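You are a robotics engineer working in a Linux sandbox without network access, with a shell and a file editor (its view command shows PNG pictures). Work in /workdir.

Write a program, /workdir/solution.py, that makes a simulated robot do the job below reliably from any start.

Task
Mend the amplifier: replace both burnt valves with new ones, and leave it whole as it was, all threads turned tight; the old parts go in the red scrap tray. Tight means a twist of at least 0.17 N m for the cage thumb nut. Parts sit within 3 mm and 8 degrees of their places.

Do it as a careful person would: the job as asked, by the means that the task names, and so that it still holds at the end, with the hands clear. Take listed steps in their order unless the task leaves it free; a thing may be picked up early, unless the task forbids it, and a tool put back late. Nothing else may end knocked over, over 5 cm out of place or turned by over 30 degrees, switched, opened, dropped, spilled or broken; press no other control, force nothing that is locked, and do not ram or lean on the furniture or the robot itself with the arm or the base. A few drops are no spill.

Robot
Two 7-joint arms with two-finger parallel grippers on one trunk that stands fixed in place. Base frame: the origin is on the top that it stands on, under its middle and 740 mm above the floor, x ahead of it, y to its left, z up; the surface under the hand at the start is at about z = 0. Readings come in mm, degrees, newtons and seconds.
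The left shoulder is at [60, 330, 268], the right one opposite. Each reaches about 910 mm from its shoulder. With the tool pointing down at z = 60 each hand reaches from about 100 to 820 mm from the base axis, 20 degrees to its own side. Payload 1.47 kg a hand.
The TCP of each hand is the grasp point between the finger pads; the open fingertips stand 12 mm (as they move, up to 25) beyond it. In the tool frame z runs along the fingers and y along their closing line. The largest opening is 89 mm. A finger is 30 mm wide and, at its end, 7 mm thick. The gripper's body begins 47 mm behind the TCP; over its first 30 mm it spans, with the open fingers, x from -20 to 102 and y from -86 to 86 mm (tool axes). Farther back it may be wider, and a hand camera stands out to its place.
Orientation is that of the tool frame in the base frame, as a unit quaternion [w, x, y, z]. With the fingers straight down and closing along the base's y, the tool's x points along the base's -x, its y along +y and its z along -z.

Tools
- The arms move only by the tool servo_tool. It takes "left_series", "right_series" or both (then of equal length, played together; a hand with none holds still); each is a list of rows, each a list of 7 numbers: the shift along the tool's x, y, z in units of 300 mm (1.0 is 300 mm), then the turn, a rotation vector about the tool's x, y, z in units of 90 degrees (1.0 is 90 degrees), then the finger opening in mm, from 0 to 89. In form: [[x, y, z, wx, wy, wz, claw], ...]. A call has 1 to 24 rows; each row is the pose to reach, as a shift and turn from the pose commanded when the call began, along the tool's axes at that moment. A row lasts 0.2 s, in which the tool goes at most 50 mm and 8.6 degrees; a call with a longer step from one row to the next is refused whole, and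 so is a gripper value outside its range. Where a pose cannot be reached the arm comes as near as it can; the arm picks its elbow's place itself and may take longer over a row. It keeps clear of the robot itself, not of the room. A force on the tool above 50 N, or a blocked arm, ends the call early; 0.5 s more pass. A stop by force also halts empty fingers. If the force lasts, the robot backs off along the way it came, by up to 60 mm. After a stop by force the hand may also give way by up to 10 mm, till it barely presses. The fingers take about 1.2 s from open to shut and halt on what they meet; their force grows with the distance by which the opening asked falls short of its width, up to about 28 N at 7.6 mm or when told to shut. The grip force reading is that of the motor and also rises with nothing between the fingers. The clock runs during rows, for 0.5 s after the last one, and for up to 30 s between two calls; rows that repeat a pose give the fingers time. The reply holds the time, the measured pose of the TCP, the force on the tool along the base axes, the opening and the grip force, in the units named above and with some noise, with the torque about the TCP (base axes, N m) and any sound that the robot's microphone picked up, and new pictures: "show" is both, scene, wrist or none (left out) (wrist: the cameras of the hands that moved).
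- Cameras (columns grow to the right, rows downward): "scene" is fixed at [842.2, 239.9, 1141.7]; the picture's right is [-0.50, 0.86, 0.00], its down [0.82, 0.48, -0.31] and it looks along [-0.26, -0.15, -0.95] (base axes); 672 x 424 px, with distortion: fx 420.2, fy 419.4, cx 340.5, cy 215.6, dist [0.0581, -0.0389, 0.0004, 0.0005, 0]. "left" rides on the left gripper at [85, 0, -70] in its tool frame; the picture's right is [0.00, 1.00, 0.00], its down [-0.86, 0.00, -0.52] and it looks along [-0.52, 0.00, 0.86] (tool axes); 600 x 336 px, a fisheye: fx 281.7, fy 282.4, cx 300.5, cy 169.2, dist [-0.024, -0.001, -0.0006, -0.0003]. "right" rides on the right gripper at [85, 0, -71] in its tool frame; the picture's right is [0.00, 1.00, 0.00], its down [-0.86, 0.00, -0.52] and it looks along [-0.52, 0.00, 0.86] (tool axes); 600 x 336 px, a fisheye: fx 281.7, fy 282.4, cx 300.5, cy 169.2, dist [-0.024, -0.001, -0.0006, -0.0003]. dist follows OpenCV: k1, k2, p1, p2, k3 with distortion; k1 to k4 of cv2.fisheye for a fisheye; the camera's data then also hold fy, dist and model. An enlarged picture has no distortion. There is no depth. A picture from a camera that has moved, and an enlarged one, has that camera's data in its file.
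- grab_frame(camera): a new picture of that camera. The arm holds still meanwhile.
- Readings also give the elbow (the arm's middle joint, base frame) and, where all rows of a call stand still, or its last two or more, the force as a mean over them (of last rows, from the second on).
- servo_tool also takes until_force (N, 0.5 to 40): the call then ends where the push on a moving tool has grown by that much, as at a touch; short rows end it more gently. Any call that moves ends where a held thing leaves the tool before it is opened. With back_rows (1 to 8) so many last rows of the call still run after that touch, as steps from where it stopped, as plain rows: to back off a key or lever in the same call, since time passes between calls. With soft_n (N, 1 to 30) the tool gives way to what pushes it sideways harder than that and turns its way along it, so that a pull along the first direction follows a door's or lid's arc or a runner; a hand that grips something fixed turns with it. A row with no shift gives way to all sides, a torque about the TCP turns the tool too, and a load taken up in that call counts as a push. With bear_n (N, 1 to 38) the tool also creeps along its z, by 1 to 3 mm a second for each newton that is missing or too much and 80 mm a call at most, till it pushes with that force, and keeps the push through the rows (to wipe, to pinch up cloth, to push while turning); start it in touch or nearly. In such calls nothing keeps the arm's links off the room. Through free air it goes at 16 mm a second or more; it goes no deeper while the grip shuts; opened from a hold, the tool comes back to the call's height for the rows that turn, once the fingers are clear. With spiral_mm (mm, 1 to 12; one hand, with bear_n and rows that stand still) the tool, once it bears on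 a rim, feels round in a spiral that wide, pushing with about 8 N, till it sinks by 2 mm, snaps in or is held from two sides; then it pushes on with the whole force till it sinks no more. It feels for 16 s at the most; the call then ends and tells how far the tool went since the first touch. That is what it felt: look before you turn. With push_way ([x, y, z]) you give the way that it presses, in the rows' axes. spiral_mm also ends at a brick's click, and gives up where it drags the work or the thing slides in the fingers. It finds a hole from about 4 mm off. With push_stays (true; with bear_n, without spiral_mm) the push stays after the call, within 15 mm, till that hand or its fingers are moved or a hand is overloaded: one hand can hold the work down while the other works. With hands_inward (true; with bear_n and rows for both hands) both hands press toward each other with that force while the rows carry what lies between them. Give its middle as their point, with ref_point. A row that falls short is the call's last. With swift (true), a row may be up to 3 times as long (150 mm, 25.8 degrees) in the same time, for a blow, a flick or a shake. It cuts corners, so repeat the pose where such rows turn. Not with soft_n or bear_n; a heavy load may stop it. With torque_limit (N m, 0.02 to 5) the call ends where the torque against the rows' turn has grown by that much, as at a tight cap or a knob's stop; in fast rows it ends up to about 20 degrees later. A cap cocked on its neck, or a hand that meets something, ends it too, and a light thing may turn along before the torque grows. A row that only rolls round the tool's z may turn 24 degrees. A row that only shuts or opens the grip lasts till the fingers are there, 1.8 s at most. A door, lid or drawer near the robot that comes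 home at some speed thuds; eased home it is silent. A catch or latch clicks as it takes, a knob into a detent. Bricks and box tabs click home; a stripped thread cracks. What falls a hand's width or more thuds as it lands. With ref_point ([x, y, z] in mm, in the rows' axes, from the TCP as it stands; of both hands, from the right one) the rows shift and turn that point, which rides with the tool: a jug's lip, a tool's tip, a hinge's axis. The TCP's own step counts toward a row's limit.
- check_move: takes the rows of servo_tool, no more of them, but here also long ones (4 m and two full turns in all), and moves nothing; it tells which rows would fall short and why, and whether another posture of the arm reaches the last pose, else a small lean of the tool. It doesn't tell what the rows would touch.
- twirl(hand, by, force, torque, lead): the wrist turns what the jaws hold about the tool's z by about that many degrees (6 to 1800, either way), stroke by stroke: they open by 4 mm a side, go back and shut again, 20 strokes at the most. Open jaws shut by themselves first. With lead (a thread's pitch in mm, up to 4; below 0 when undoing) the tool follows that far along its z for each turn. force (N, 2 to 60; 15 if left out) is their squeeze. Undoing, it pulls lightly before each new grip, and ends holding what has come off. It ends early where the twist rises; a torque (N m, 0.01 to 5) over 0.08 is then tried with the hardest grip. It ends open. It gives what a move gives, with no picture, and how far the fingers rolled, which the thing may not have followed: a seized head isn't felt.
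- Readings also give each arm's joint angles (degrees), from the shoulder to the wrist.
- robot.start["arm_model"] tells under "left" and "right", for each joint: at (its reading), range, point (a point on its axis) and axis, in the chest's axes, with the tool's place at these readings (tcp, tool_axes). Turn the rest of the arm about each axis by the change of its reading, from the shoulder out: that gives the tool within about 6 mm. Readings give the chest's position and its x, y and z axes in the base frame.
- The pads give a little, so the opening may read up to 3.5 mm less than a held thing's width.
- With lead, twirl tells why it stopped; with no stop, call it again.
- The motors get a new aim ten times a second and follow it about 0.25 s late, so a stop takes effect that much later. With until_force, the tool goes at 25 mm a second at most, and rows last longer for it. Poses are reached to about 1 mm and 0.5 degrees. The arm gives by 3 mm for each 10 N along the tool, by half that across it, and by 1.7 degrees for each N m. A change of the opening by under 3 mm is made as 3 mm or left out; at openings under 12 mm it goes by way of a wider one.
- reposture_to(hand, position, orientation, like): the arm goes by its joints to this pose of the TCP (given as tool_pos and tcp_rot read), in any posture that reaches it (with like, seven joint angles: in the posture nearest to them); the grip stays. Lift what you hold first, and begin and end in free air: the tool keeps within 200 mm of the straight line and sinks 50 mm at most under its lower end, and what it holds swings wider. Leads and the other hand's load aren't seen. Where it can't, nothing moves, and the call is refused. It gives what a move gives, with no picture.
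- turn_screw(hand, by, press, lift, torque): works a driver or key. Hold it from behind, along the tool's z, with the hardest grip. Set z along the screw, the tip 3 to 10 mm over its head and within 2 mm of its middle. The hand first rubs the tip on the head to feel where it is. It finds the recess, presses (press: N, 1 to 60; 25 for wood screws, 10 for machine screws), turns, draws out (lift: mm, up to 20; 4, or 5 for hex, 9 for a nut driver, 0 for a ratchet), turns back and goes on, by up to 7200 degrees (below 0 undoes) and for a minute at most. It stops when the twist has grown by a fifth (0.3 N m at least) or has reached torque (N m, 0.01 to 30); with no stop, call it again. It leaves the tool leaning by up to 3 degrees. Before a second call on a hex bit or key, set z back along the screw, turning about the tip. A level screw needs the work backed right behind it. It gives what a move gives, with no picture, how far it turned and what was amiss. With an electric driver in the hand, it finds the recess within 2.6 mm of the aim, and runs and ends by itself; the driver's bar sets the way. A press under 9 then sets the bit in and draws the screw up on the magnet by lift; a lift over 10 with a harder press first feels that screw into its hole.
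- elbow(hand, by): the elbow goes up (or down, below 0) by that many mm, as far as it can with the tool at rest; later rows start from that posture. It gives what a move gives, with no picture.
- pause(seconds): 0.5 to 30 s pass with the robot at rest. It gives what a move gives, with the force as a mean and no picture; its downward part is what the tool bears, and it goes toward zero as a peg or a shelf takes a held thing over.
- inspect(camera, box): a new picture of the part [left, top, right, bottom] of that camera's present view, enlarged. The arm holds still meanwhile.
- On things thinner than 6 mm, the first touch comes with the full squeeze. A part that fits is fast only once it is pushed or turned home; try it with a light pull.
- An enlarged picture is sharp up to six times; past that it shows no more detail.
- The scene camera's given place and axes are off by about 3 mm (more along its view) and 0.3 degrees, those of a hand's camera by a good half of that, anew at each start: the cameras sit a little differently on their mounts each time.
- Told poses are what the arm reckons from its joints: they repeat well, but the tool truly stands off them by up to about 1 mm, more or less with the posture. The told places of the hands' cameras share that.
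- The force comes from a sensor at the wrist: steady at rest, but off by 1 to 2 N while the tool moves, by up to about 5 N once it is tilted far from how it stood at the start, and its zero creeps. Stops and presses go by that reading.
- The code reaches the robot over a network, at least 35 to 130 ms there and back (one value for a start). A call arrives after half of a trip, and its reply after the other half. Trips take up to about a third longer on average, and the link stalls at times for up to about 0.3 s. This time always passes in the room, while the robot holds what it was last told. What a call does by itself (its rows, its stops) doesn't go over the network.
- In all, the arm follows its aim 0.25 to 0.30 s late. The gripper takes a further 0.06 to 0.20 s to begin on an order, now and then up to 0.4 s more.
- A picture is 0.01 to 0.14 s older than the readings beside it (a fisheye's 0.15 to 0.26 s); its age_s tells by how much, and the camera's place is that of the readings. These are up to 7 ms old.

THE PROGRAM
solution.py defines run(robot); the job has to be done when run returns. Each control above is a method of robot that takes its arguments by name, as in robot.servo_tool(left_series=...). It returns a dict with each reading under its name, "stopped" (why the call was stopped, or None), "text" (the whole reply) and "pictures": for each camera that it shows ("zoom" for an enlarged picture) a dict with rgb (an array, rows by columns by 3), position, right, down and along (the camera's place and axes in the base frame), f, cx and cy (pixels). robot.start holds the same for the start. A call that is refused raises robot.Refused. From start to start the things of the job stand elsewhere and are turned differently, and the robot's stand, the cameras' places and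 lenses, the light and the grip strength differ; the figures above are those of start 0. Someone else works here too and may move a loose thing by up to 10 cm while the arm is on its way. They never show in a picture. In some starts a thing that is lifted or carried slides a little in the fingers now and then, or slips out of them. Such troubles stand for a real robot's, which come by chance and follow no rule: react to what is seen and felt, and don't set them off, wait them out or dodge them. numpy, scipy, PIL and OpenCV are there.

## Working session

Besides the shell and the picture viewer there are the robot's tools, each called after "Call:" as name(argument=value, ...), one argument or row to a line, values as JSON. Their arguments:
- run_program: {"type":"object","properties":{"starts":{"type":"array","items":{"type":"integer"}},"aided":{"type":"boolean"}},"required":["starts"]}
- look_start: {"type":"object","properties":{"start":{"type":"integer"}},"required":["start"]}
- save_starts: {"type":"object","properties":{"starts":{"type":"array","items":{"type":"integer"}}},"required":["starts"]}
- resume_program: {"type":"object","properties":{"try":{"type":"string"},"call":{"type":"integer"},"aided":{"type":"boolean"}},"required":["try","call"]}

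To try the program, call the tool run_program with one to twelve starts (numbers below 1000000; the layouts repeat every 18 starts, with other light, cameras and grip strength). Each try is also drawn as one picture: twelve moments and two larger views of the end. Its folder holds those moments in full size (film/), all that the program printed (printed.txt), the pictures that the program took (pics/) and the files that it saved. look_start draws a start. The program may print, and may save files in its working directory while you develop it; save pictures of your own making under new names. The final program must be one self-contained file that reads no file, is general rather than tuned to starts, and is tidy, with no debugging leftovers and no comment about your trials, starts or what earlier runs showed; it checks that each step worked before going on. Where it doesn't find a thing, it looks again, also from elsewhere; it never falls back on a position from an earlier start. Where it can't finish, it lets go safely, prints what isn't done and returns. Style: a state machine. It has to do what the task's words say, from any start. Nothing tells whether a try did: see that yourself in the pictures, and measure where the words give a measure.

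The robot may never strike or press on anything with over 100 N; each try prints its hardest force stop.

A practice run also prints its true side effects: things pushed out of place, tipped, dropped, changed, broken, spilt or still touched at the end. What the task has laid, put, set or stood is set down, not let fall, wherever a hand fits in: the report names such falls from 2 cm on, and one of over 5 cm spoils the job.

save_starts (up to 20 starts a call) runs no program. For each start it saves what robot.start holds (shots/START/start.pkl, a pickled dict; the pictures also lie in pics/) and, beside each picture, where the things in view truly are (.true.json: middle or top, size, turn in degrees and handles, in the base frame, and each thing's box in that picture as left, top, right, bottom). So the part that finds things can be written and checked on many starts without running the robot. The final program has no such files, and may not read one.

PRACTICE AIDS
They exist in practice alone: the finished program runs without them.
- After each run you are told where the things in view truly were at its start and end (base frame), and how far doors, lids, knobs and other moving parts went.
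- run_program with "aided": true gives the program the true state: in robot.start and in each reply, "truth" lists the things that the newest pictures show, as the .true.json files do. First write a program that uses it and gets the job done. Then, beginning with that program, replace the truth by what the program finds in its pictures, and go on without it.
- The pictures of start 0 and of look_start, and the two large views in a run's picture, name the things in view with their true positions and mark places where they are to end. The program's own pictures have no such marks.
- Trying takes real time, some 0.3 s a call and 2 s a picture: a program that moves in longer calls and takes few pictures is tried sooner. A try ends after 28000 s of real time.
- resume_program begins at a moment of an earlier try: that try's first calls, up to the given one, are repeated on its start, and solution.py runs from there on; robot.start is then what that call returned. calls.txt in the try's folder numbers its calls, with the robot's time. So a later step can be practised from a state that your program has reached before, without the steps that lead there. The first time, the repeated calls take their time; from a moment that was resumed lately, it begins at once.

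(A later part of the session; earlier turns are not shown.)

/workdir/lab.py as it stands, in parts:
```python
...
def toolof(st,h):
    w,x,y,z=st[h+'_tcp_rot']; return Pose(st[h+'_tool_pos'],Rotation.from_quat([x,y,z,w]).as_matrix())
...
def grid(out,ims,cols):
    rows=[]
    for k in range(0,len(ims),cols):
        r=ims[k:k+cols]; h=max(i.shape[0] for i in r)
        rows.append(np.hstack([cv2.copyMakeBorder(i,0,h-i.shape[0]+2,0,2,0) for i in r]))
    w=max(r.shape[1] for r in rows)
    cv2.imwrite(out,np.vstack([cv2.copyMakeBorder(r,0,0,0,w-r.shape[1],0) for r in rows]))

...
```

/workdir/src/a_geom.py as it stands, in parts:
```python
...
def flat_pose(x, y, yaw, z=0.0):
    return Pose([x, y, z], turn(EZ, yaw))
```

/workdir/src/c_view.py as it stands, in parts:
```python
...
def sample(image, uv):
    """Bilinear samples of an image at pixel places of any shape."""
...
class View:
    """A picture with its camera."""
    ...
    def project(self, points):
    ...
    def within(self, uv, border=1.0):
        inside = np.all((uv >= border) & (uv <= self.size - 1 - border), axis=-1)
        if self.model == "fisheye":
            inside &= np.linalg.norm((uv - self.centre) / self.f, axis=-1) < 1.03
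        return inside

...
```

View /workdir/v/a.png

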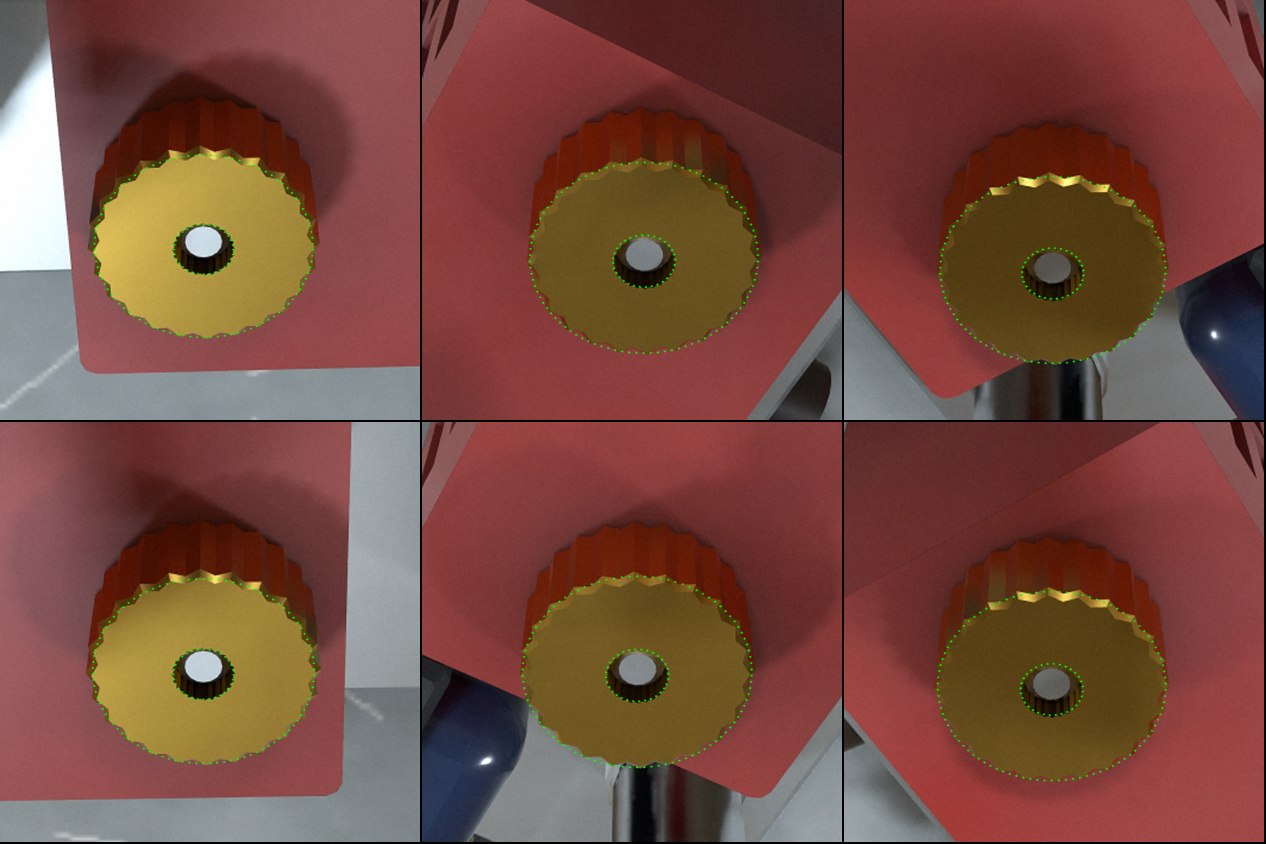

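```bash
cd /workdir
cat >> lab.py <<'E'
def start(s):
    d=pickle.load(open(f'/workdir/shots/{s}/start.pkl','rb'))
    V={c:View(p,toolof(d,c) if c!='scene' else None) for c,p in d['pictures'].items()}
    T=[]
    for c in V:
        for t in json.load(open(f'/workdir/shots/{s}/pics/000_{c}.true.json'))['things']:
            if not any(u['name']==t['name'] and u.get('centre')==t.get('centre') for u in T): T.append(t)
    return d,V,T
def tr(T,name): return [t for t in T if t['name']==name]
E
cat > m3.py <<'E'
from lab import *
np.set_printoptions(precision=2,suppress=True,linewidth=200)
from collections import defaultdict
S=defaultdict(list)
X,Y=np.meshgrid(np.arange(350,700,10),np.arange(-350,450,10)); G=np.stack([X,Y,0*X],-1).reshape(-1,3)
for s in range(36):
    d,V,T=start(s); c=tr(T,'valve cage')[0]; A=flat_pose(*c['centre'][:2],c['yaw']); t=tr(T,'red scrap tray')[0]; lf=tr(T,'amplifier leaflet')[0]
    b=tr(T,'valve block')
    for cam,v in V.items():
        uv=v.project(G); ok=v.within(uv)
        g=np.median(sample(v.rgb,uv[ok]),0); S['gray '+cam[0]].append(g)
        if cam!='scene': continue
        pts={'cage':A([0,0,142]),'tray':t['top'],'trafo':A([139,24,110]),'trafo2':A([-139,24,110]),'label':A([-68,-60,50]),'chassis':A([100,-55,50]),'leaf':flat_pose(*lf['centre'][:2],lf['yaw'])([-200,-60,50]),'nut':A([75,0,154])}
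        if b: pts['block']=np.array(b[0]['centre'])+[0,0,11]
        for k,p in pts.items():
            u=v.project(np.array([p],float)); c=sample(v.rgb,u)[0]/g; S[k].append([c.mean(),c[0]/c[1],c[2]/c[1]])
for k,a in S.items():
    a=np.array(a); print(k,len(a),*np.percentile(a,[0,10,50,90,100],axis=0))
ims=[]
for s in (34,35,31,29):
    d,V,T=start(s); ims+=[cv2.resize(V['scene'].rgb[:,:,::-1],None,fx=.72,fy=.72)]+[cv2.resize(V[c].rgb[:,:,::-1],None,fx=.72,fy=.72) for c in('left','right')]
grid('v/a.png',ims,3)
E
python3 m3.py
```

```text
gray s 36 [98.  94.  83.5] [101.5 102.   98. ] [117.5  115.5  110.25] [130.5 131.5 128. ] [140. 142. 139.]
cage 36 [0.44 1.45 0.88] [0.53 1.8  0.94] [0.69 2.01 0.99] [0.85 2.2  1.01] [0.97 2.6  1.04]
tray 36 [0.69 1.63 0.95] [0.71 1.65 0.96] [0.8  1.72 0.98] [0.86 1.84 0.99] [0.96 1.89 1.  ]
trafo 36 [0.34 0.91 0.64] [0.51 0.93 1.03] [0.65 0.95 1.05] [0.81 0.97 1.08] [0.92 1.17 1.11]
trafo2 36 [0.3  0.9  0.66] [0.42 0.92 1.03] [0.49 0.96 1.05] [0.61 0.99 1.07] [0.94 1.08 1.1 ]
label 36 [0.12 0.89 0.66] [0.28 0.92 0.75] [0.36 0.97 1.02] [0.62 1.05 1.06] [0.79 1.32 1.1 ]
chassis 36 [0.46 0.91 0.93] [1.33 0.93 1.02] [1.63 0.96 1.04] [2.04 0.99 1.07] [2.21 1.11 1.08]
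leaf 36 [0.84 0.92 0.96] [1.13 0.96 0.97] [1.28 0.99 0.98] [1.43 1.02 1.  ] [1.49 1.03 1.02]
nut 36 [0.24 0.98 0.41] [0.48 1.02 0.46] [0.93 1.22 0.56] [1.82 1.48 0.92] [2.18 1.61 1.02]
gray r 36 [70. 70. 70.] [95. 94. 88.] [112.  108.5 101. ] [121.   122.25 117.5 ] [142. 138. 139.]
gray l 36 [89. 86. 81.] [96.  92.5 87.5] [111.  105.  100.5] [129.   124.   117.25] [143. 140. 142.]
block 11 [1.03 0.97 0.7 ] [1.13 1.07 0.73] [1.42 1.12 0.78] [1.53 1.16 0.84] [1.86 1.18 1.06]
```

View /workdir/v/a.png

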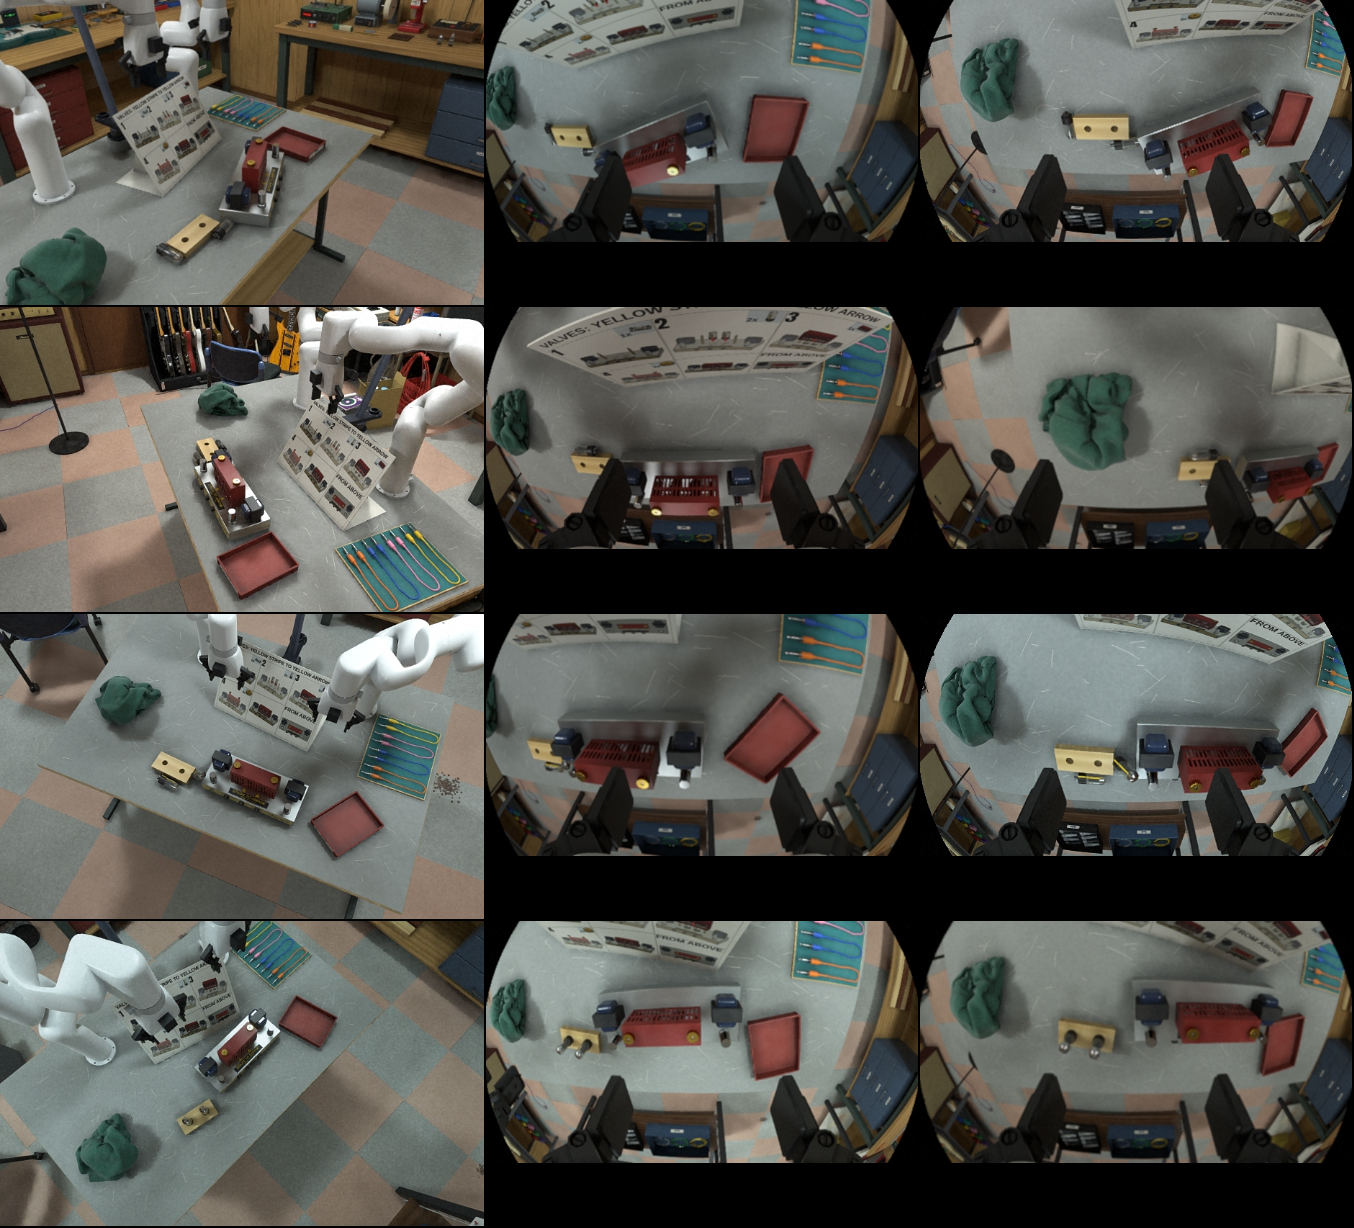

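```bash
cd /workdir; ls -la; ls src; wc -l src/*; nproc; free -g
```

```text
total 80
drwxr-xr-x  8 agent agent  4096 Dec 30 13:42 .
drwxr-xr-x 22 root  root   4096 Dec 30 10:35 ..
-rw-r--r--  1 agent agent  2340 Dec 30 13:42 lab.py
-rw-r--r--  1 agent agent   813 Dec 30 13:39 m1.py
-rw-r--r--  1 agent agent   653 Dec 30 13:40 m2.py
-rw-r--r--  1 agent agent  1355 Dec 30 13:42 m3.py
-rw-r--r--  1 agent agent   567 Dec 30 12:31 mont.py
drwxr-xr-x  2 agent agent  4096 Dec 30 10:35 pics
-rw-r--r--  1 agent agent   841 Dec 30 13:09 pk.py
drwxr-xr-x 11 agent agent  4096 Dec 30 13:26 runs
drwxr-xr-x 38 agent agent  4096 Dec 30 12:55 shots
-rw-r--r--  1 agent agent 15871 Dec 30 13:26 solution.py
drwxr-xr-x  2 agent agent  4096 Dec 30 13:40 src
drwxr-xr-x  3 agent agent  4096 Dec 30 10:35 start0
-rw-r--r--  1 agent agent   436 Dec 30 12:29 sumtruth.py
drwxr-xr-x  2 agent agent  4096 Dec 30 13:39 v
a_geom.py
b_arm.py
base0.py
c_view.py
d_fit.py
dev.py
e1.py
e2.py
e3.py
e4.py
e5.py
e6.py
  103 src/a_geom.py
  191 src/b_arm.py
   70 src/base0.py
   71 src/c_view.py
  158 src/d_fit.py
   52 src/dev.py
   19 src/e1.py
   22 src/e2.py
   31 src/e3.py
   25 src/e4.py
   57 src/e5.py
   39 src/e6.py
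  838 total
2
               total        used        free      shared  buff/cache   available
Mem:               3           0           3           0           0           3
Swap:              0           0           0
```

```bash
cd /workdir; cat src/a_geom.py src/b_arm.py
```

```text
import math

import cv2
import numpy as np
from scipy import ndimage, optimize
from scipy.spatial.transform import Rotation

EX, EY, EZ = np.eye(3)
DOWN = np.diag([-1.0, 1.0, -1.0])
HANDS = ("left", "right")


# ---------------------------------------------------------------- geometry

def vec(*values):
    return np.array(values, float)


def norm(v):
    return float(np.linalg.norm(v))


def unit(v):
    return np.asarray(v, float) / max(norm(v), 1e-12)


def wrap(degrees, period=360.0):
    return (degrees + period / 2) % period - period / 2


def turn(axis, degrees):
    return Rotation.from_rotvec(unit(axis) * math.radians(degrees)).as_matrix()


def rotvec(R):
    return Rotation.from_matrix(R).as_rotvec(degrees=True)


def from_rotvec(w):
    return Rotation.from_rotvec(w, degrees=True).as_matrix()


def heading(v):
    return math.degrees(math.atan2(v[1], v[0]))


def level(degrees):
    return vec(math.cos(math.radians(degrees)), math.sin(math.radians(degrees)), 0)


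def angle_between(a, b):
    return math.degrees(math.acos(np.clip(unit(a) @ unit(b), -1, 1)))


def axes_from(z, x):
    """The frame with this z whose x lies as near to the given x as it can."""
    z = unit(z)
    x = unit(x - (x @ z) * z)
    return np.column_stack([x, np.cross(z, x), z])


def pointing_down(camera_side, lean=0.0):
    """Tool axes with the camera at that heading; a lean swings the fingers toward the camera's side."""
    return axes_from(-EZ, level(camera_side)) @ turn(EY, lean)


class Pose:
    """A rigid placement: a frame's origin p and axes R."""

    def __init__(self, p, R):
        self.p, self.R = np.array(p, float), np.array(R, float)

    def __mul__(self, other):
        return Pose(self.p + self.R @ other.p, self.R @ other.R)

    def __call__(self, points):
        return np.asarray(points, float) @ self.R.T + self.p

    def inverse(self):
        return Pose(-self.R.T @ self.p, self.R.T)

    def moved(self, shift):
        return Pose(self.p + shift, self.R)

    def advanced(self, distance):
        return self.moved(self.R[:, 2] * distance)

    def toward(self, other, share):
        w = rotvec(self.R.T @ other.R)
        return Pose(self.p + share * (other.p - self.p), self.R @ from_rotvec(share * w))

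    def gap(self, other):
        return norm(other.p - self.p), norm(rotvec(self.R.T @ other.R))

    @property
    def yaw(self):
        return heading(self.R[:, 0])


def flat_pose(x, y, yaw, z=0.0):
    return Pose([x, y, z], turn(EZ, yaw))


# ---------------------------------------------------------------- arms

class Setback(Exception):
    """A step did not work."""


class Kinematics:
    """One arm's joint chain, from the model that the robot gives at the start."""

    def __init__(self, model, chest):
        self.rest = np.array(model["at"], float)
        self.low, self.high = np.array(model["range"], float).T
        self.points = chest(model["point"])
        self.axes = np.array([unit(chest.R @ a) for a in model["axis"]])
        u, _, vt = np.linalg.svd(chest.R @ np.array(model["tool_axes"]).T)
        self.tool = Pose(chest(model["tcp"]), u @ vt)
        self.shoulder = self.points[0]

    def forward(self, joints):
        """The tool's pose, and each joint's point and axis."""
        turns = Rotation.from_rotvec(self.axes * np.radians(joints - self.rest)[:, None]).as_matrix()
        p, R = np.zeros(3), np.eye(3)
        points, axes = np.empty((7, 3)), np.empty((7, 3))
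        for i in range(7):
            points[i], axes[i] = p + R @ self.points[i], R @ self.axes[i]
            R = R @ turns[i]
            p = points[i] - R @ self.points[i]
        return Pose(p, R) * self.tool, points, axes

    def solve(self, pose, seed, margin=4.0, rounds=60):
        """Joint angles near the seed that reach the pose, or None."""
        joints = np.array(seed, float)
        for _ in range(rounds):
            tool, points, axes = self.forward(joints)
            error = np.r_[(pose.p - tool.p) / 300, np.radians(rotvec(pose.R @ tool.R.T))]
            if norm(error) < 2e-3:
                return joints
            J = np.vstack([np.cross(axes, tool.p - points).T / 300, axes.T])
            error *= min(1.0, 0.4 / norm(error))
            step = J.T @ np.linalg.solve(J @ J.T + 1e-3 * np.eye(6), error)
            joints = np.clip(joints + np.degrees(step), self.low + margin, self.high - margin)
        return None


class Arm:
    """One hand: its readings, the pose it was last told, and its moves."""

    def __init__(self, link, side):
        self.link, self.side = link, side
        start = link.latest
        chest = Pose(start["chest position"], np.array(start["chest axes"]).T)
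        self.chain = Kinematics(start["arm_model"][side], chest)
        self.aim = self.pose
        self.claw = min(89.0, self.opening)

    def reading(self, name):
        return np.array(self.link.latest[f"{self.side}_{name}"], float)

    @property
    def pose(self):
        w, x, y, z = self.reading("tcp_rot")
        return Pose(self.reading("tool_pos"), Rotation.from_quat([x, y, z, w]).as_matrix())

    @property
    def joints(self):
        return self.reading("joint angles")

    @property
    def force(self):
        return self.reading("wrist_force")

    @property
    def torque(self):
        return self.reading("wrist_torque")

    @property
    def opening(self):
        return float(self.reading("opening"))

    def play(self, steps, **options):
        """Runs (pose, opening) rows. Returns why the call was stopped, or None."""
        for first in range(0, len(steps), 24):
            part, rows, roll = steps[first:first + 24], [], np.zeros(3)
            for pose, claw in part:
                shift = self.aim.inverse() * pose
                w = rotvec(shift.R)
                if norm(w) > 1e-6 and norm(w - roll) > 180:
                    w = w - 360 * unit(w)
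                roll = w
                rows.append([*map(float, shift.p / 300), *map(float, w / 90), float(claw)])
            stopped = self.link.call("servo_tool", **{f"{self.side}_series": rows}, **options)["stopped"]
            way = [self.aim] + [pose for pose, _ in part]
            self.aim, self.claw = part[-1]
            distance, angle = self.aim.gap(self.pose)
            if stopped and "row's line" in stopped:
                self.aim = self.nearest_on(way)
            elif stopped or distance > 15 or angle > 5 or "bear_n" in options:
                self.aim = self.pose
            if stopped:
                return stopped
        return None

    def nearest_on(self, way):
        """The pose on a chain of rows that is nearest to the measured one."""
        here = self.pose
        poses = [a.toward(b, share) for a, b in zip(way, way[1:]) for share in np.linspace(0, 1, 41)]
        return min(poses, key=lambda pose: math.hypot(*pose.gap(here)))

    def line(self, start, end, claw, step=45.0, twist=8.0):
        distance, angle = start.gap(end)
        count = max(1, math.ceil(distance / step), math.ceil(angle / twist))
        return [(start.toward(end, k / count), claw) for k in range(1, count + 1)]

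    def go(self, *poses, claw=None, step=45.0, twist=8.0, rest=0, **options):
        """Moves through the poses on straight lines."""
        claw = self.claw if claw is None else claw
        steps, start = [], self.aim
        for pose in poses:
            steps += self.line(start, pose, claw, step, twist)
            start = pose
        return self.play(steps + steps[-1:] * rest, **options)

    def course(self, goal, joints=None, start=None):
        """Poses along a straight way to the goal, rolling the way round that the wrist allows, or None."""
        start = start or self.aim
        axis = np.cross(start.R[:, 2], goal.R[:, 2])
        swing = unit(axis) * angle_between(start.R[:, 2], goal.R[:, 2])
        roll = rotvec((from_rotvec(swing) @ start.R).T @ goal.R)[2]
        for twist in (roll, roll - math.copysign(360, roll)):
            turning = abs(twist) / 20 + norm(swing) / 10
            count = max(1, math.ceil(norm(goal.p - start.p) / 45), math.ceil(turning))
            poses = [Pose(start.p + s * (goal.p - start.p), from_rotvec(s * swing) @ start.R @ turn(EZ, s * twist))
                     for s in np.arange(1, count + 1) / count]
            reached = self.joints if joints is None else joints
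            for pose in poses[-1::-2][::-1]:
                reached = self.chain.solve(pose, reached)
                if reached is None:
                    break
            else:
                return poses, reached
        return None

    def travel(self, goal, claw=None):
        course = self.course(goal)
        return self.play([(pose, self.claw if claw is None else claw) for pose in course[0]], swift=True)

    def settle(self, goal, within=0.3, tries=3):
        """Trims the aim until the measured pose is the goal."""
        for _ in range(tries):
            here = self.pose
            distance, angle = here.gap(goal)
            if distance < within and angle < 0.3:
                break
            self.go(Pose(self.aim.p + goal.p - here.p, goal.R @ here.R.T @ self.aim.R))

    def grip(self, claw, rest=0):
        self.play([(self.aim, claw)] * (1 + rest))
        return self.opening

    def rolls(self, start, degrees, claw, advance=0.0, twist=23.5):
        count = max(1, math.ceil(abs(degrees) / twist))
        return [(start * Pose(EZ * advance * k / count, turn(EZ, degrees * k / count)), claw)
                for k in range(1, count + 1)]

    def roll_room(self):
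        """How far the wrist can roll about the tool's z: (back, forth), the first one negative."""
        tool, _, axes = self.chain.forward(self.joints)
        ends = np.sign(axes[6] @ tool.R[:, 2]) * (vec(self.chain.low[6], self.chain.high[6]) - self.joints[6])
        return ends.min(), ends.max()

    def swing_to(self, pose, joints):
        """Goes to the pose by the joints, in the posture nearest to the given one."""
        x, y, z, w = Rotation.from_matrix(pose.R).as_quat()
        reply = self.link.call("reposture_to", hand=self.side, position=[float(v) for v in pose.p],
                               orientation=[float(v) for v in (w, x, y, z)], like=[float(v) for v in joints])
        self.aim = self.pose
        return reply["stopped"]


class Link:
    """The robot's controls, with the newest readings kept."""

    def __init__(self, robot):
        self.robot, self.latest = robot, dict(robot.start)

    def call(self, control, **arguments):
        reply = getattr(self.robot, control)(**arguments)
        self.latest.update(reply)
        return reply
```

```bash
cd /workdir; cat src/c_view.py src/d_fit.py src/dev.py
```

```text
# ---------------------------------------------------------------- pictures

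def ramp(value, low, high):
    return np.clip((value - low) / (high - low), 0, 1)


def sample(image, uv):
    """Bilinear samples of an image at pixel places of any shape."""
    flat = uv.reshape(-1, 2).astype(np.float32)
    count = len(flat)
    padded = np.zeros((math.ceil(max(count, 1) / 1024) * 1024, 2), np.float32)
    padded[:count] = flat
    values = cv2.remap(image, padded.reshape(-1, 1024, 2), None, cv2.INTER_LINEAR, borderMode=cv2.BORDER_REPLICATE)
    return values.reshape(-1, *image.shape[2:])[:count].reshape(uv.shape[:-1] + image.shape[2:])


class View:
    """A picture with its camera."""

    def __init__(self, picture, tool=None):
        self.rgb = np.asarray(picture["rgb"])
        self.size = vec(self.rgb.shape[1], self.rgb.shape[0])
        u, _, vt = np.linalg.svd(np.column_stack([picture[k] for k in ("right", "down", "along")]))
        self.pose = Pose(picture["position"], u @ vt)
        self.f = vec(picture["f"], picture.get("fy", picture["f"]))
        self.centre = vec(picture["cx"], picture["cy"])
        self.model, self.dist = picture.get("model"), picture.get("dist")
        self.tool, self.screens, self.blurred = tool, [], {}

    def project(self, points):
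        c = (np.asarray(points, float) - self.pose.p) @ self.pose.R
        if self.model == "fisheye":
            r = np.maximum(np.hypot(c[..., 0], c[..., 1]), 1e-9)
            a = np.minimum(np.arctan2(r, c[..., 2]), 1.8)
            xy = c[..., :2] * (a * np.polyval([*self.dist[::-1], 1], a * a) / r)[..., None]
        else:
            xy = c[..., :2] / np.maximum(c[..., 2:], 1e-3)
            if self.model == "radial":
                k1, k2, p1, p2, k3 = self.dist
                x, y = xy[..., 0], xy[..., 1]
                r2 = np.minimum(x * x + y * y, 1.6)
                gain = 1 + k1 * r2 + k2 * r2 ** 2 + k3 * r2 ** 3
                xy = np.stack([x * gain + 2 * p1 * x * y + p2 * (r2 + 2 * x * x),
                               y * gain + p1 * (r2 + 2 * y * y) + 2 * p2 * x * y], -1)
        return xy * self.f + self.centre

    def within(self, uv, border=1.0):
        inside = np.all((uv >= border) & (uv <= self.size - 1 - border), axis=-1)
        if self.model == "fisheye":
            inside &= np.linalg.norm((uv - self.centre) / self.f, axis=-1) < 1.03
        return inside

    def scale(self, point):
        """Pixels to the millimetre at that point."""
        offset = point - self.pose.p
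        return self.f[0] / (norm(offset) if self.model == "fisheye" else max(offset @ self.pose.R[:, 2], 1.0))

    def softened(self, blur):
        """The picture's logarithm, blurred, so that edges count by their contrast."""
        key = round(blur, 1)
        if key not in self.blurred:
            self.blurred[key] = cv2.GaussianBlur(np.log(self.rgb.astype(np.float32) + 20), (0, 0), key)
        return self.blurred[key]

    def lift(self, uv, height):
        """Where pixels of an enlarged picture lie on a level plane."""
        xy = (np.asarray(uv, float) - self.centre) / self.f
        rays = np.concatenate([xy, np.ones_like(xy[..., :1])], -1) @ self.pose.R.T
        return self.pose.p + rays * ((height - self.pose.p[2]) / rays[..., 2:])


# ---------------------------------------------------------------- fitting outlines to pictures
# An outline is a table with a row for each edge point: place (3), tangent (3), outward way (3) and shade,
# which is 1 where the inner side is the darker one, -1 where it is the lighter one and 0 where either may be.

def edge_rows(places, tangents, outward, shade):
    rows = np.empty((len(places), 10))
    rows[:, :3], rows[:, 3:6], rows[:, 6:9], rows[:, 9] = places, tangents, outward, shade
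    return rows


def straight_edge(a, b, outward, shade=0, count=12):
    share = (np.arange(count)[:, None] + 0.5) / count
    a, b = np.asarray(a, float), np.asarray(b, float)
    return edge_rows(a + share * (b - a), unit(b - a), outward, shade)


def round_edge(centre, radius, shade=0, count=48):
    a = np.arange(count) * 2 * math.pi / count
    radial = np.column_stack([np.cos(a), np.sin(a), np.zeros(count)])
    return edge_rows(centre + radius * radial, np.cross(EZ, radial), radial, shade)


def oblong_edge(x0, x1, y0, y1, z, shade=0, spacing=6.0):
    corners = [vec(x0, y0, z), vec(x1, y0, z), vec(x1, y1, z), vec(x0, y1, z)]
    return np.vstack([straight_edge(a, b, np.cross(unit(b - a), EZ), shade, max(4, int(norm(b - a) / spacing)))
                      for a, b in zip(corners, corners[1:] + corners[:1])])


def lathe_edges(profile, eye, shade=0, spacing=1.5):
    """The silhouette of a convex turned body, given by (height, radius) pairs, seen from the eye."""
    side, reach = math.atan2(eye[1], eye[0]), math.hypot(eye[0], eye[1])
    rows, limits = [], [0.0 if eye[2] > profile[0][0] else math.pi]
    for (z0, r0), (z1, r1) in zip(profile, profile[1:]):
        cosine = (r0 + (r1 - r0) * (eye[2] - z0) / (z1 - z0)) / max(reach, 1e-6)
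        limits.append(math.acos(np.clip(cosine, -1, 1)))
        if abs(cosine) < 1:
            for a in (side + limits[-1], side - limits[-1]):
                radial = vec(math.cos(a), math.sin(a), 0)
                rows.append(straight_edge(radial * r0 + EZ * z0, radial * r1 + EZ * z1,
                                          unit(radial * (z1 - z0) - EZ * (r1 - r0)), shade,
                                          max(1, int(math.hypot(z1 - z0, r1 - r0) / spacing))))
    limits.append(0.0 if eye[2] < profile[-1][0] else math.pi)
    for (z, r), below, above in zip(profile, limits, limits[1:]):
        rim = round_edge(EZ * z, r, shade, max(8, int(2 * math.pi * r / spacing)))
        off = np.arccos(np.clip(rim[:, 6:8] @ vec(math.cos(side), math.sin(side)), -1, 1))
        rim[:, 6:9] = rim[:, :3] - EZ * (profile[0][0] + profile[-1][0]) / 2
        rows.append(rim[(off > min(below, above)) & (off < max(below, above))])
    return np.vstack(rows)


def hidden_by(boxes, eye, points):
    """Which points lie behind one of the boxes, each a (pose, low corner, high corner)."""
    hidden = np.zeros(points.shape[:-1], bool)
    for pose, low, high in boxes:
        inverse = pose.inverse()
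        start = inverse(eye)
        way = inverse(points) - start
        way[np.abs(way) < 1e-9] = 1e-9
        a, b = (np.asarray(low) - start) / way, (np.asarray(high) - start) / way
        enter, leave = np.minimum(a, b).max(-1), np.maximum(a, b).min(-1)
        hidden |= (enter < leave) & (enter < 1) & (leave > 0)
    return hidden


class Fit:
    """A fitted pose; support is the share of the outline in view that lies on an edge."""

    def __init__(self, pose, support, seen, doubt):
        self.pose, self.support, self.seen, self.doubt = pose, support, seen, doubt


def edge_profiles(views, outline, pose, reach, screens):
    """Edge strength across each outline point, and how each moves with the pose."""
    steps = np.linspace(-reach, reach, 61)
    strengths, slopes, total = [], [], 0
    for view in views:
        rows = outline(pose.inverse()(view.pose.p))
        total += len(rows)
        places, tangents, outward = pose(rows[:, :3]), rows[:, 3:6] @ pose.R.T, rows[:, 6:9] @ pose.R.T
        uv = view.project(places)
        keep = view.within(uv, 3) & ~hidden_by(screens + view.screens, view.pose.p, places)
        if not keep.any():
            continue
        rows, places, tangents, outward, uv = rows[keep], places[keep], tangents[keep], outward[keep], uv[keep]
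        along = view.project(places + 0.1 * tangents) - uv
        along /= np.linalg.norm(along, axis=1, keepdims=True) + 1e-12
        across = along[:, ::-1] * [1, -1]
        across *= np.sign(np.sum(across * (view.project(places + 0.1 * outward) - uv), 1, keepdims=True))
        scale = view.scale(pose.p)
        blur = max(0.9, scale * reach / 30)
        image = view.softened(blur)
        spots = uv[:, None] + across[:, None] * (steps * scale)[:, None]
        slope = sum(sample(image, spots + (blur * across + k * along)[:, None])
                    - sample(image, spots + (k * along - blur * across)[:, None]) for k in (-2, 0, 2)) / 3
        either = np.linalg.norm(slope, axis=-1) / math.sqrt(3)
        strength = np.where(rows[:, 9:] == 0, either, np.maximum(0, slope.mean(-1) * rows[:, 9:]))
        strengths.append(strength * view.within(spots))
        motions = [np.broadcast_to(axis, places.shape) for axis in pose.R.T]
        motions += [np.cross(axis, places - pose.p) * math.radians(1) for axis in pose.R.T]
        slopes.append(np.column_stack([np.sum((view.project(places + 0.1 * m) - uv) * across, 1) * 10 / scale
                                       for m in motions]))
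    if not strengths:
        return steps, np.zeros((0, 61)), np.zeros((0, 6)), total
    return steps, np.vstack(strengths), np.vstack(slopes), total


def fit_outline(views, outline, pose, slack, screens=(), faint=0.05, fine=0.5):
    """Moves a pose until its outline lies on the pictures' edges.

    slack is how far off the pose may be: shifts along and turns about its own axes, 0 for what is known."""
    slack, screens = np.array(slack, float), list(screens)
    random, moved = np.random.default_rng(0), np.zeros(6)
    fine = max(fine, 1.5 / max(view.scale(pose.p) for view in views))
    reach = max(1.5 * slack[:3].max(), 2 * fine)
    start = pose
    while True:
        steps, strength, J, total = edge_profiles(views, outline, pose, reach, screens)
        if len(J) < 12:
            return Fit(start, 0.0, 0.0, np.full(6, np.inf))
        worth = strength / (strength + faint)
        spread = slack * min(1.0, reach / (1.5 * slack[:3].max()))
        mean, root = np.zeros(6), np.diag(spread * 0.6)
        for _ in range(10):
            trials = mean + random.standard_normal((500, 6)) @ root.T
            trials[0] = mean
            cells = np.clip(np.rint((trials @ J.T) / reach * 30 + 30).astype(int), 0, 60)
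            merit = worth[np.arange(len(J)), cells].mean(1)
            merit -= 0.01 * np.sum(((moved + trials) / np.maximum(slack, 1e-6)) ** 2, 1)
            best = trials[np.argsort(-merit)[:40]]
            root = np.linalg.cholesky(np.cov(best.T) * 1.2 + 0.1 * root @ root.T + 1e-14 * np.eye(6))
            mean = best.mean(0)
        moved += mean
        pose = pose * Pose(mean[:3], from_rotvec(mean[3:]))
        if reach <= 3 * fine:
            break
        reach = max(reach / 2.5, 3 * fine)
    free = slack > 0
    for _ in range(3):
        steps, strength, J, total = edge_profiles(views, outline, pose, 2 * fine, screens)
        if len(J) < 12:
            return Fit(start, 0.0, 0.0, np.full(6, np.inf))
        peaks = np.argmax(strength * np.exp(-0.5 * (steps / (2 * fine)) ** 2), 1)
        peak, offset = strength[np.arange(len(J)), peaks], steps[peaks]
        prior, change = np.diag((0.3 * fine / slack[free]) ** 2), np.zeros(free.sum())
        for _ in range(8):
            error = offset - J[:, free] @ change
            weight = (peak / (peak + faint)) ** 2 / (1 + (error / (0.5 * fine)) ** 2) ** 2
            normal = J[:, free].T @ (weight[:, None] * J[:, free]) + prior
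            change = np.linalg.solve(normal, J[:, free].T @ (weight * offset) - prior @ moved[free])
        step = np.zeros(6)
        step[free] = change
        moved += step
        pose = pose * Pose(step[:3], from_rotvec(step[3:]))
    doubt = np.zeros(6)
    doubt[free] = np.sqrt(np.diag(np.linalg.inv(normal))) * fine
    return Fit(pose, float(np.mean((peak > 0.6 * faint) & (np.abs(error) < fine))), len(J) / total, doubt)


# ---- development only
import time, pickle, os, json
_call = Link.call
def _traced(self, control, **k):
    t = time.time(); t0 = self.latest['time_s']
    r = _call(self, control, **k)
    self.n = getattr(self, 'n', 0) + 1
    hs = [h for h in HANDS if h + '_series' in k or k.get('hand') == h]
    s = f"#{self.n} t={self.latest['time_s']:.1f} (+{self.latest['time_s']-t0:.1f} real {time.time()-t:.1f}) {control[:6]}"
    for h in hs:
        L = self.latest
        s += f" {h[0]}[{len(k.get(h+'_series',[]))}] {L[h+'_tool_pos']} F{L[h+'_wrist_force']} T{L[h+'_wrist_torque']} op {L[h+'_opening']}/{L[h+'_grip_force']} j7 {L[h+'_joint angles'][6]}"
    ex = [l[:160] for l in r['text'].split('\n') if l and not l.startswith(('left_', 'right_', 'chest', 'time_s', 'left joints', 'right joints', 'truth'))]
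    if control in ('inspect', 'grab_frame'):
        key = 'zoom' if control == 'inspect' else k['camera']
        s += ' ' + k['camera']; ex = []
        pickle.dump({'pic': r['pictures'][key], 'camera': k['camera'], 'state': {a: b for a, b in self.latest.items() if a not in ('pictures', 'arm_model')}}, open(f'p{self.n:03d}.pkl', 'wb'))
    print(s, *ex, flush=True)
    return r
Link.call = _traced
def things(link, name): return [t for t in link.latest['truth'] if t['name'] == name]
def show(link, name): print('   truth', name, [(t.get('centre'), t['yaw'], t.get('tilt')) for t in things(link, name)])
def model_of(robot):
    if 'arm_model' not in robot.start:
        robot.start['arm_model'] = pickle.load(open('/workdir/shots/0/start.pkl', 'rb'))['arm_model']
def project(pic,P):
    P=np.atleast_2d(np.array(P,float))-pic['position']
    c=np.stack([P@pic['right'],P@pic['down'],P@pic['along']],1)
    fy=pic.get('fy',pic['f']); m=pic.get('model')
    if m=='fisheye':
        r=np.hypot(c[:,0],c[:,1]); th=np.arctan2(r,c[:,2]); k=pic['dist']
        td=th*(1+k[0]*th**2+k[1]*th**4+k[2]*th**6+k[3]*th**8)
        sc=td/np.maximum(r,1e-9); x,y=c[:,0]*sc,c[:,1]*sc
    else:
        x,y=c[:,0]/c[:,2],c[:,1]/c[:,2]
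        if m=='radial':
            k1,k2,p1,p2,k3=pic['dist']; r2=x*x+y*y; g=1+k1*r2+k2*r2**2+k3*r2**3
            x,y=x*g+2*p1*x*y+p2*(r2+2*x*x),y*g+p1*(r2+2*y*y)+2*p2*x*y
    return np.stack([pic['f']*x+pic['cx'],fy*y+pic['cy']],1)
def zoom_at(link, cam, P, radius):
    pic = link.call('grab_frame', camera=cam)['pictures'][cam]
    u, v = project(pic, P)[0]; half = max(12, radius * pic['f'] / norm(np.array(P) - pic['position']))
    H, W = pic['rgb'].shape[:2]
    return link.call('inspect', camera=cam, box=[int(max(0, u - half)), int(max(0, v - half)), int(min(W, u + half)), int(min(H, v + half))])['pictures']['zoom']

def ck(link, name, arms, **v):
    pickle.dump({'n': link.n, 'arms': [(a.aim.p, a.aim.R, a.claw) for a in arms], 'v': v}, open(f'ck_{name}.pkl', 'wb')); print('== checkpoint', name, 'call', link.n)
def restore(link, path, arms):
    d = pickle.load(open('/workdir/runs/' + path, 'rb')); link.n = d['n']
    for a, (p, R, c) in zip(arms, d['arms']): a.aim = Pose(p, R); a.claw = c
    return d['v']
```

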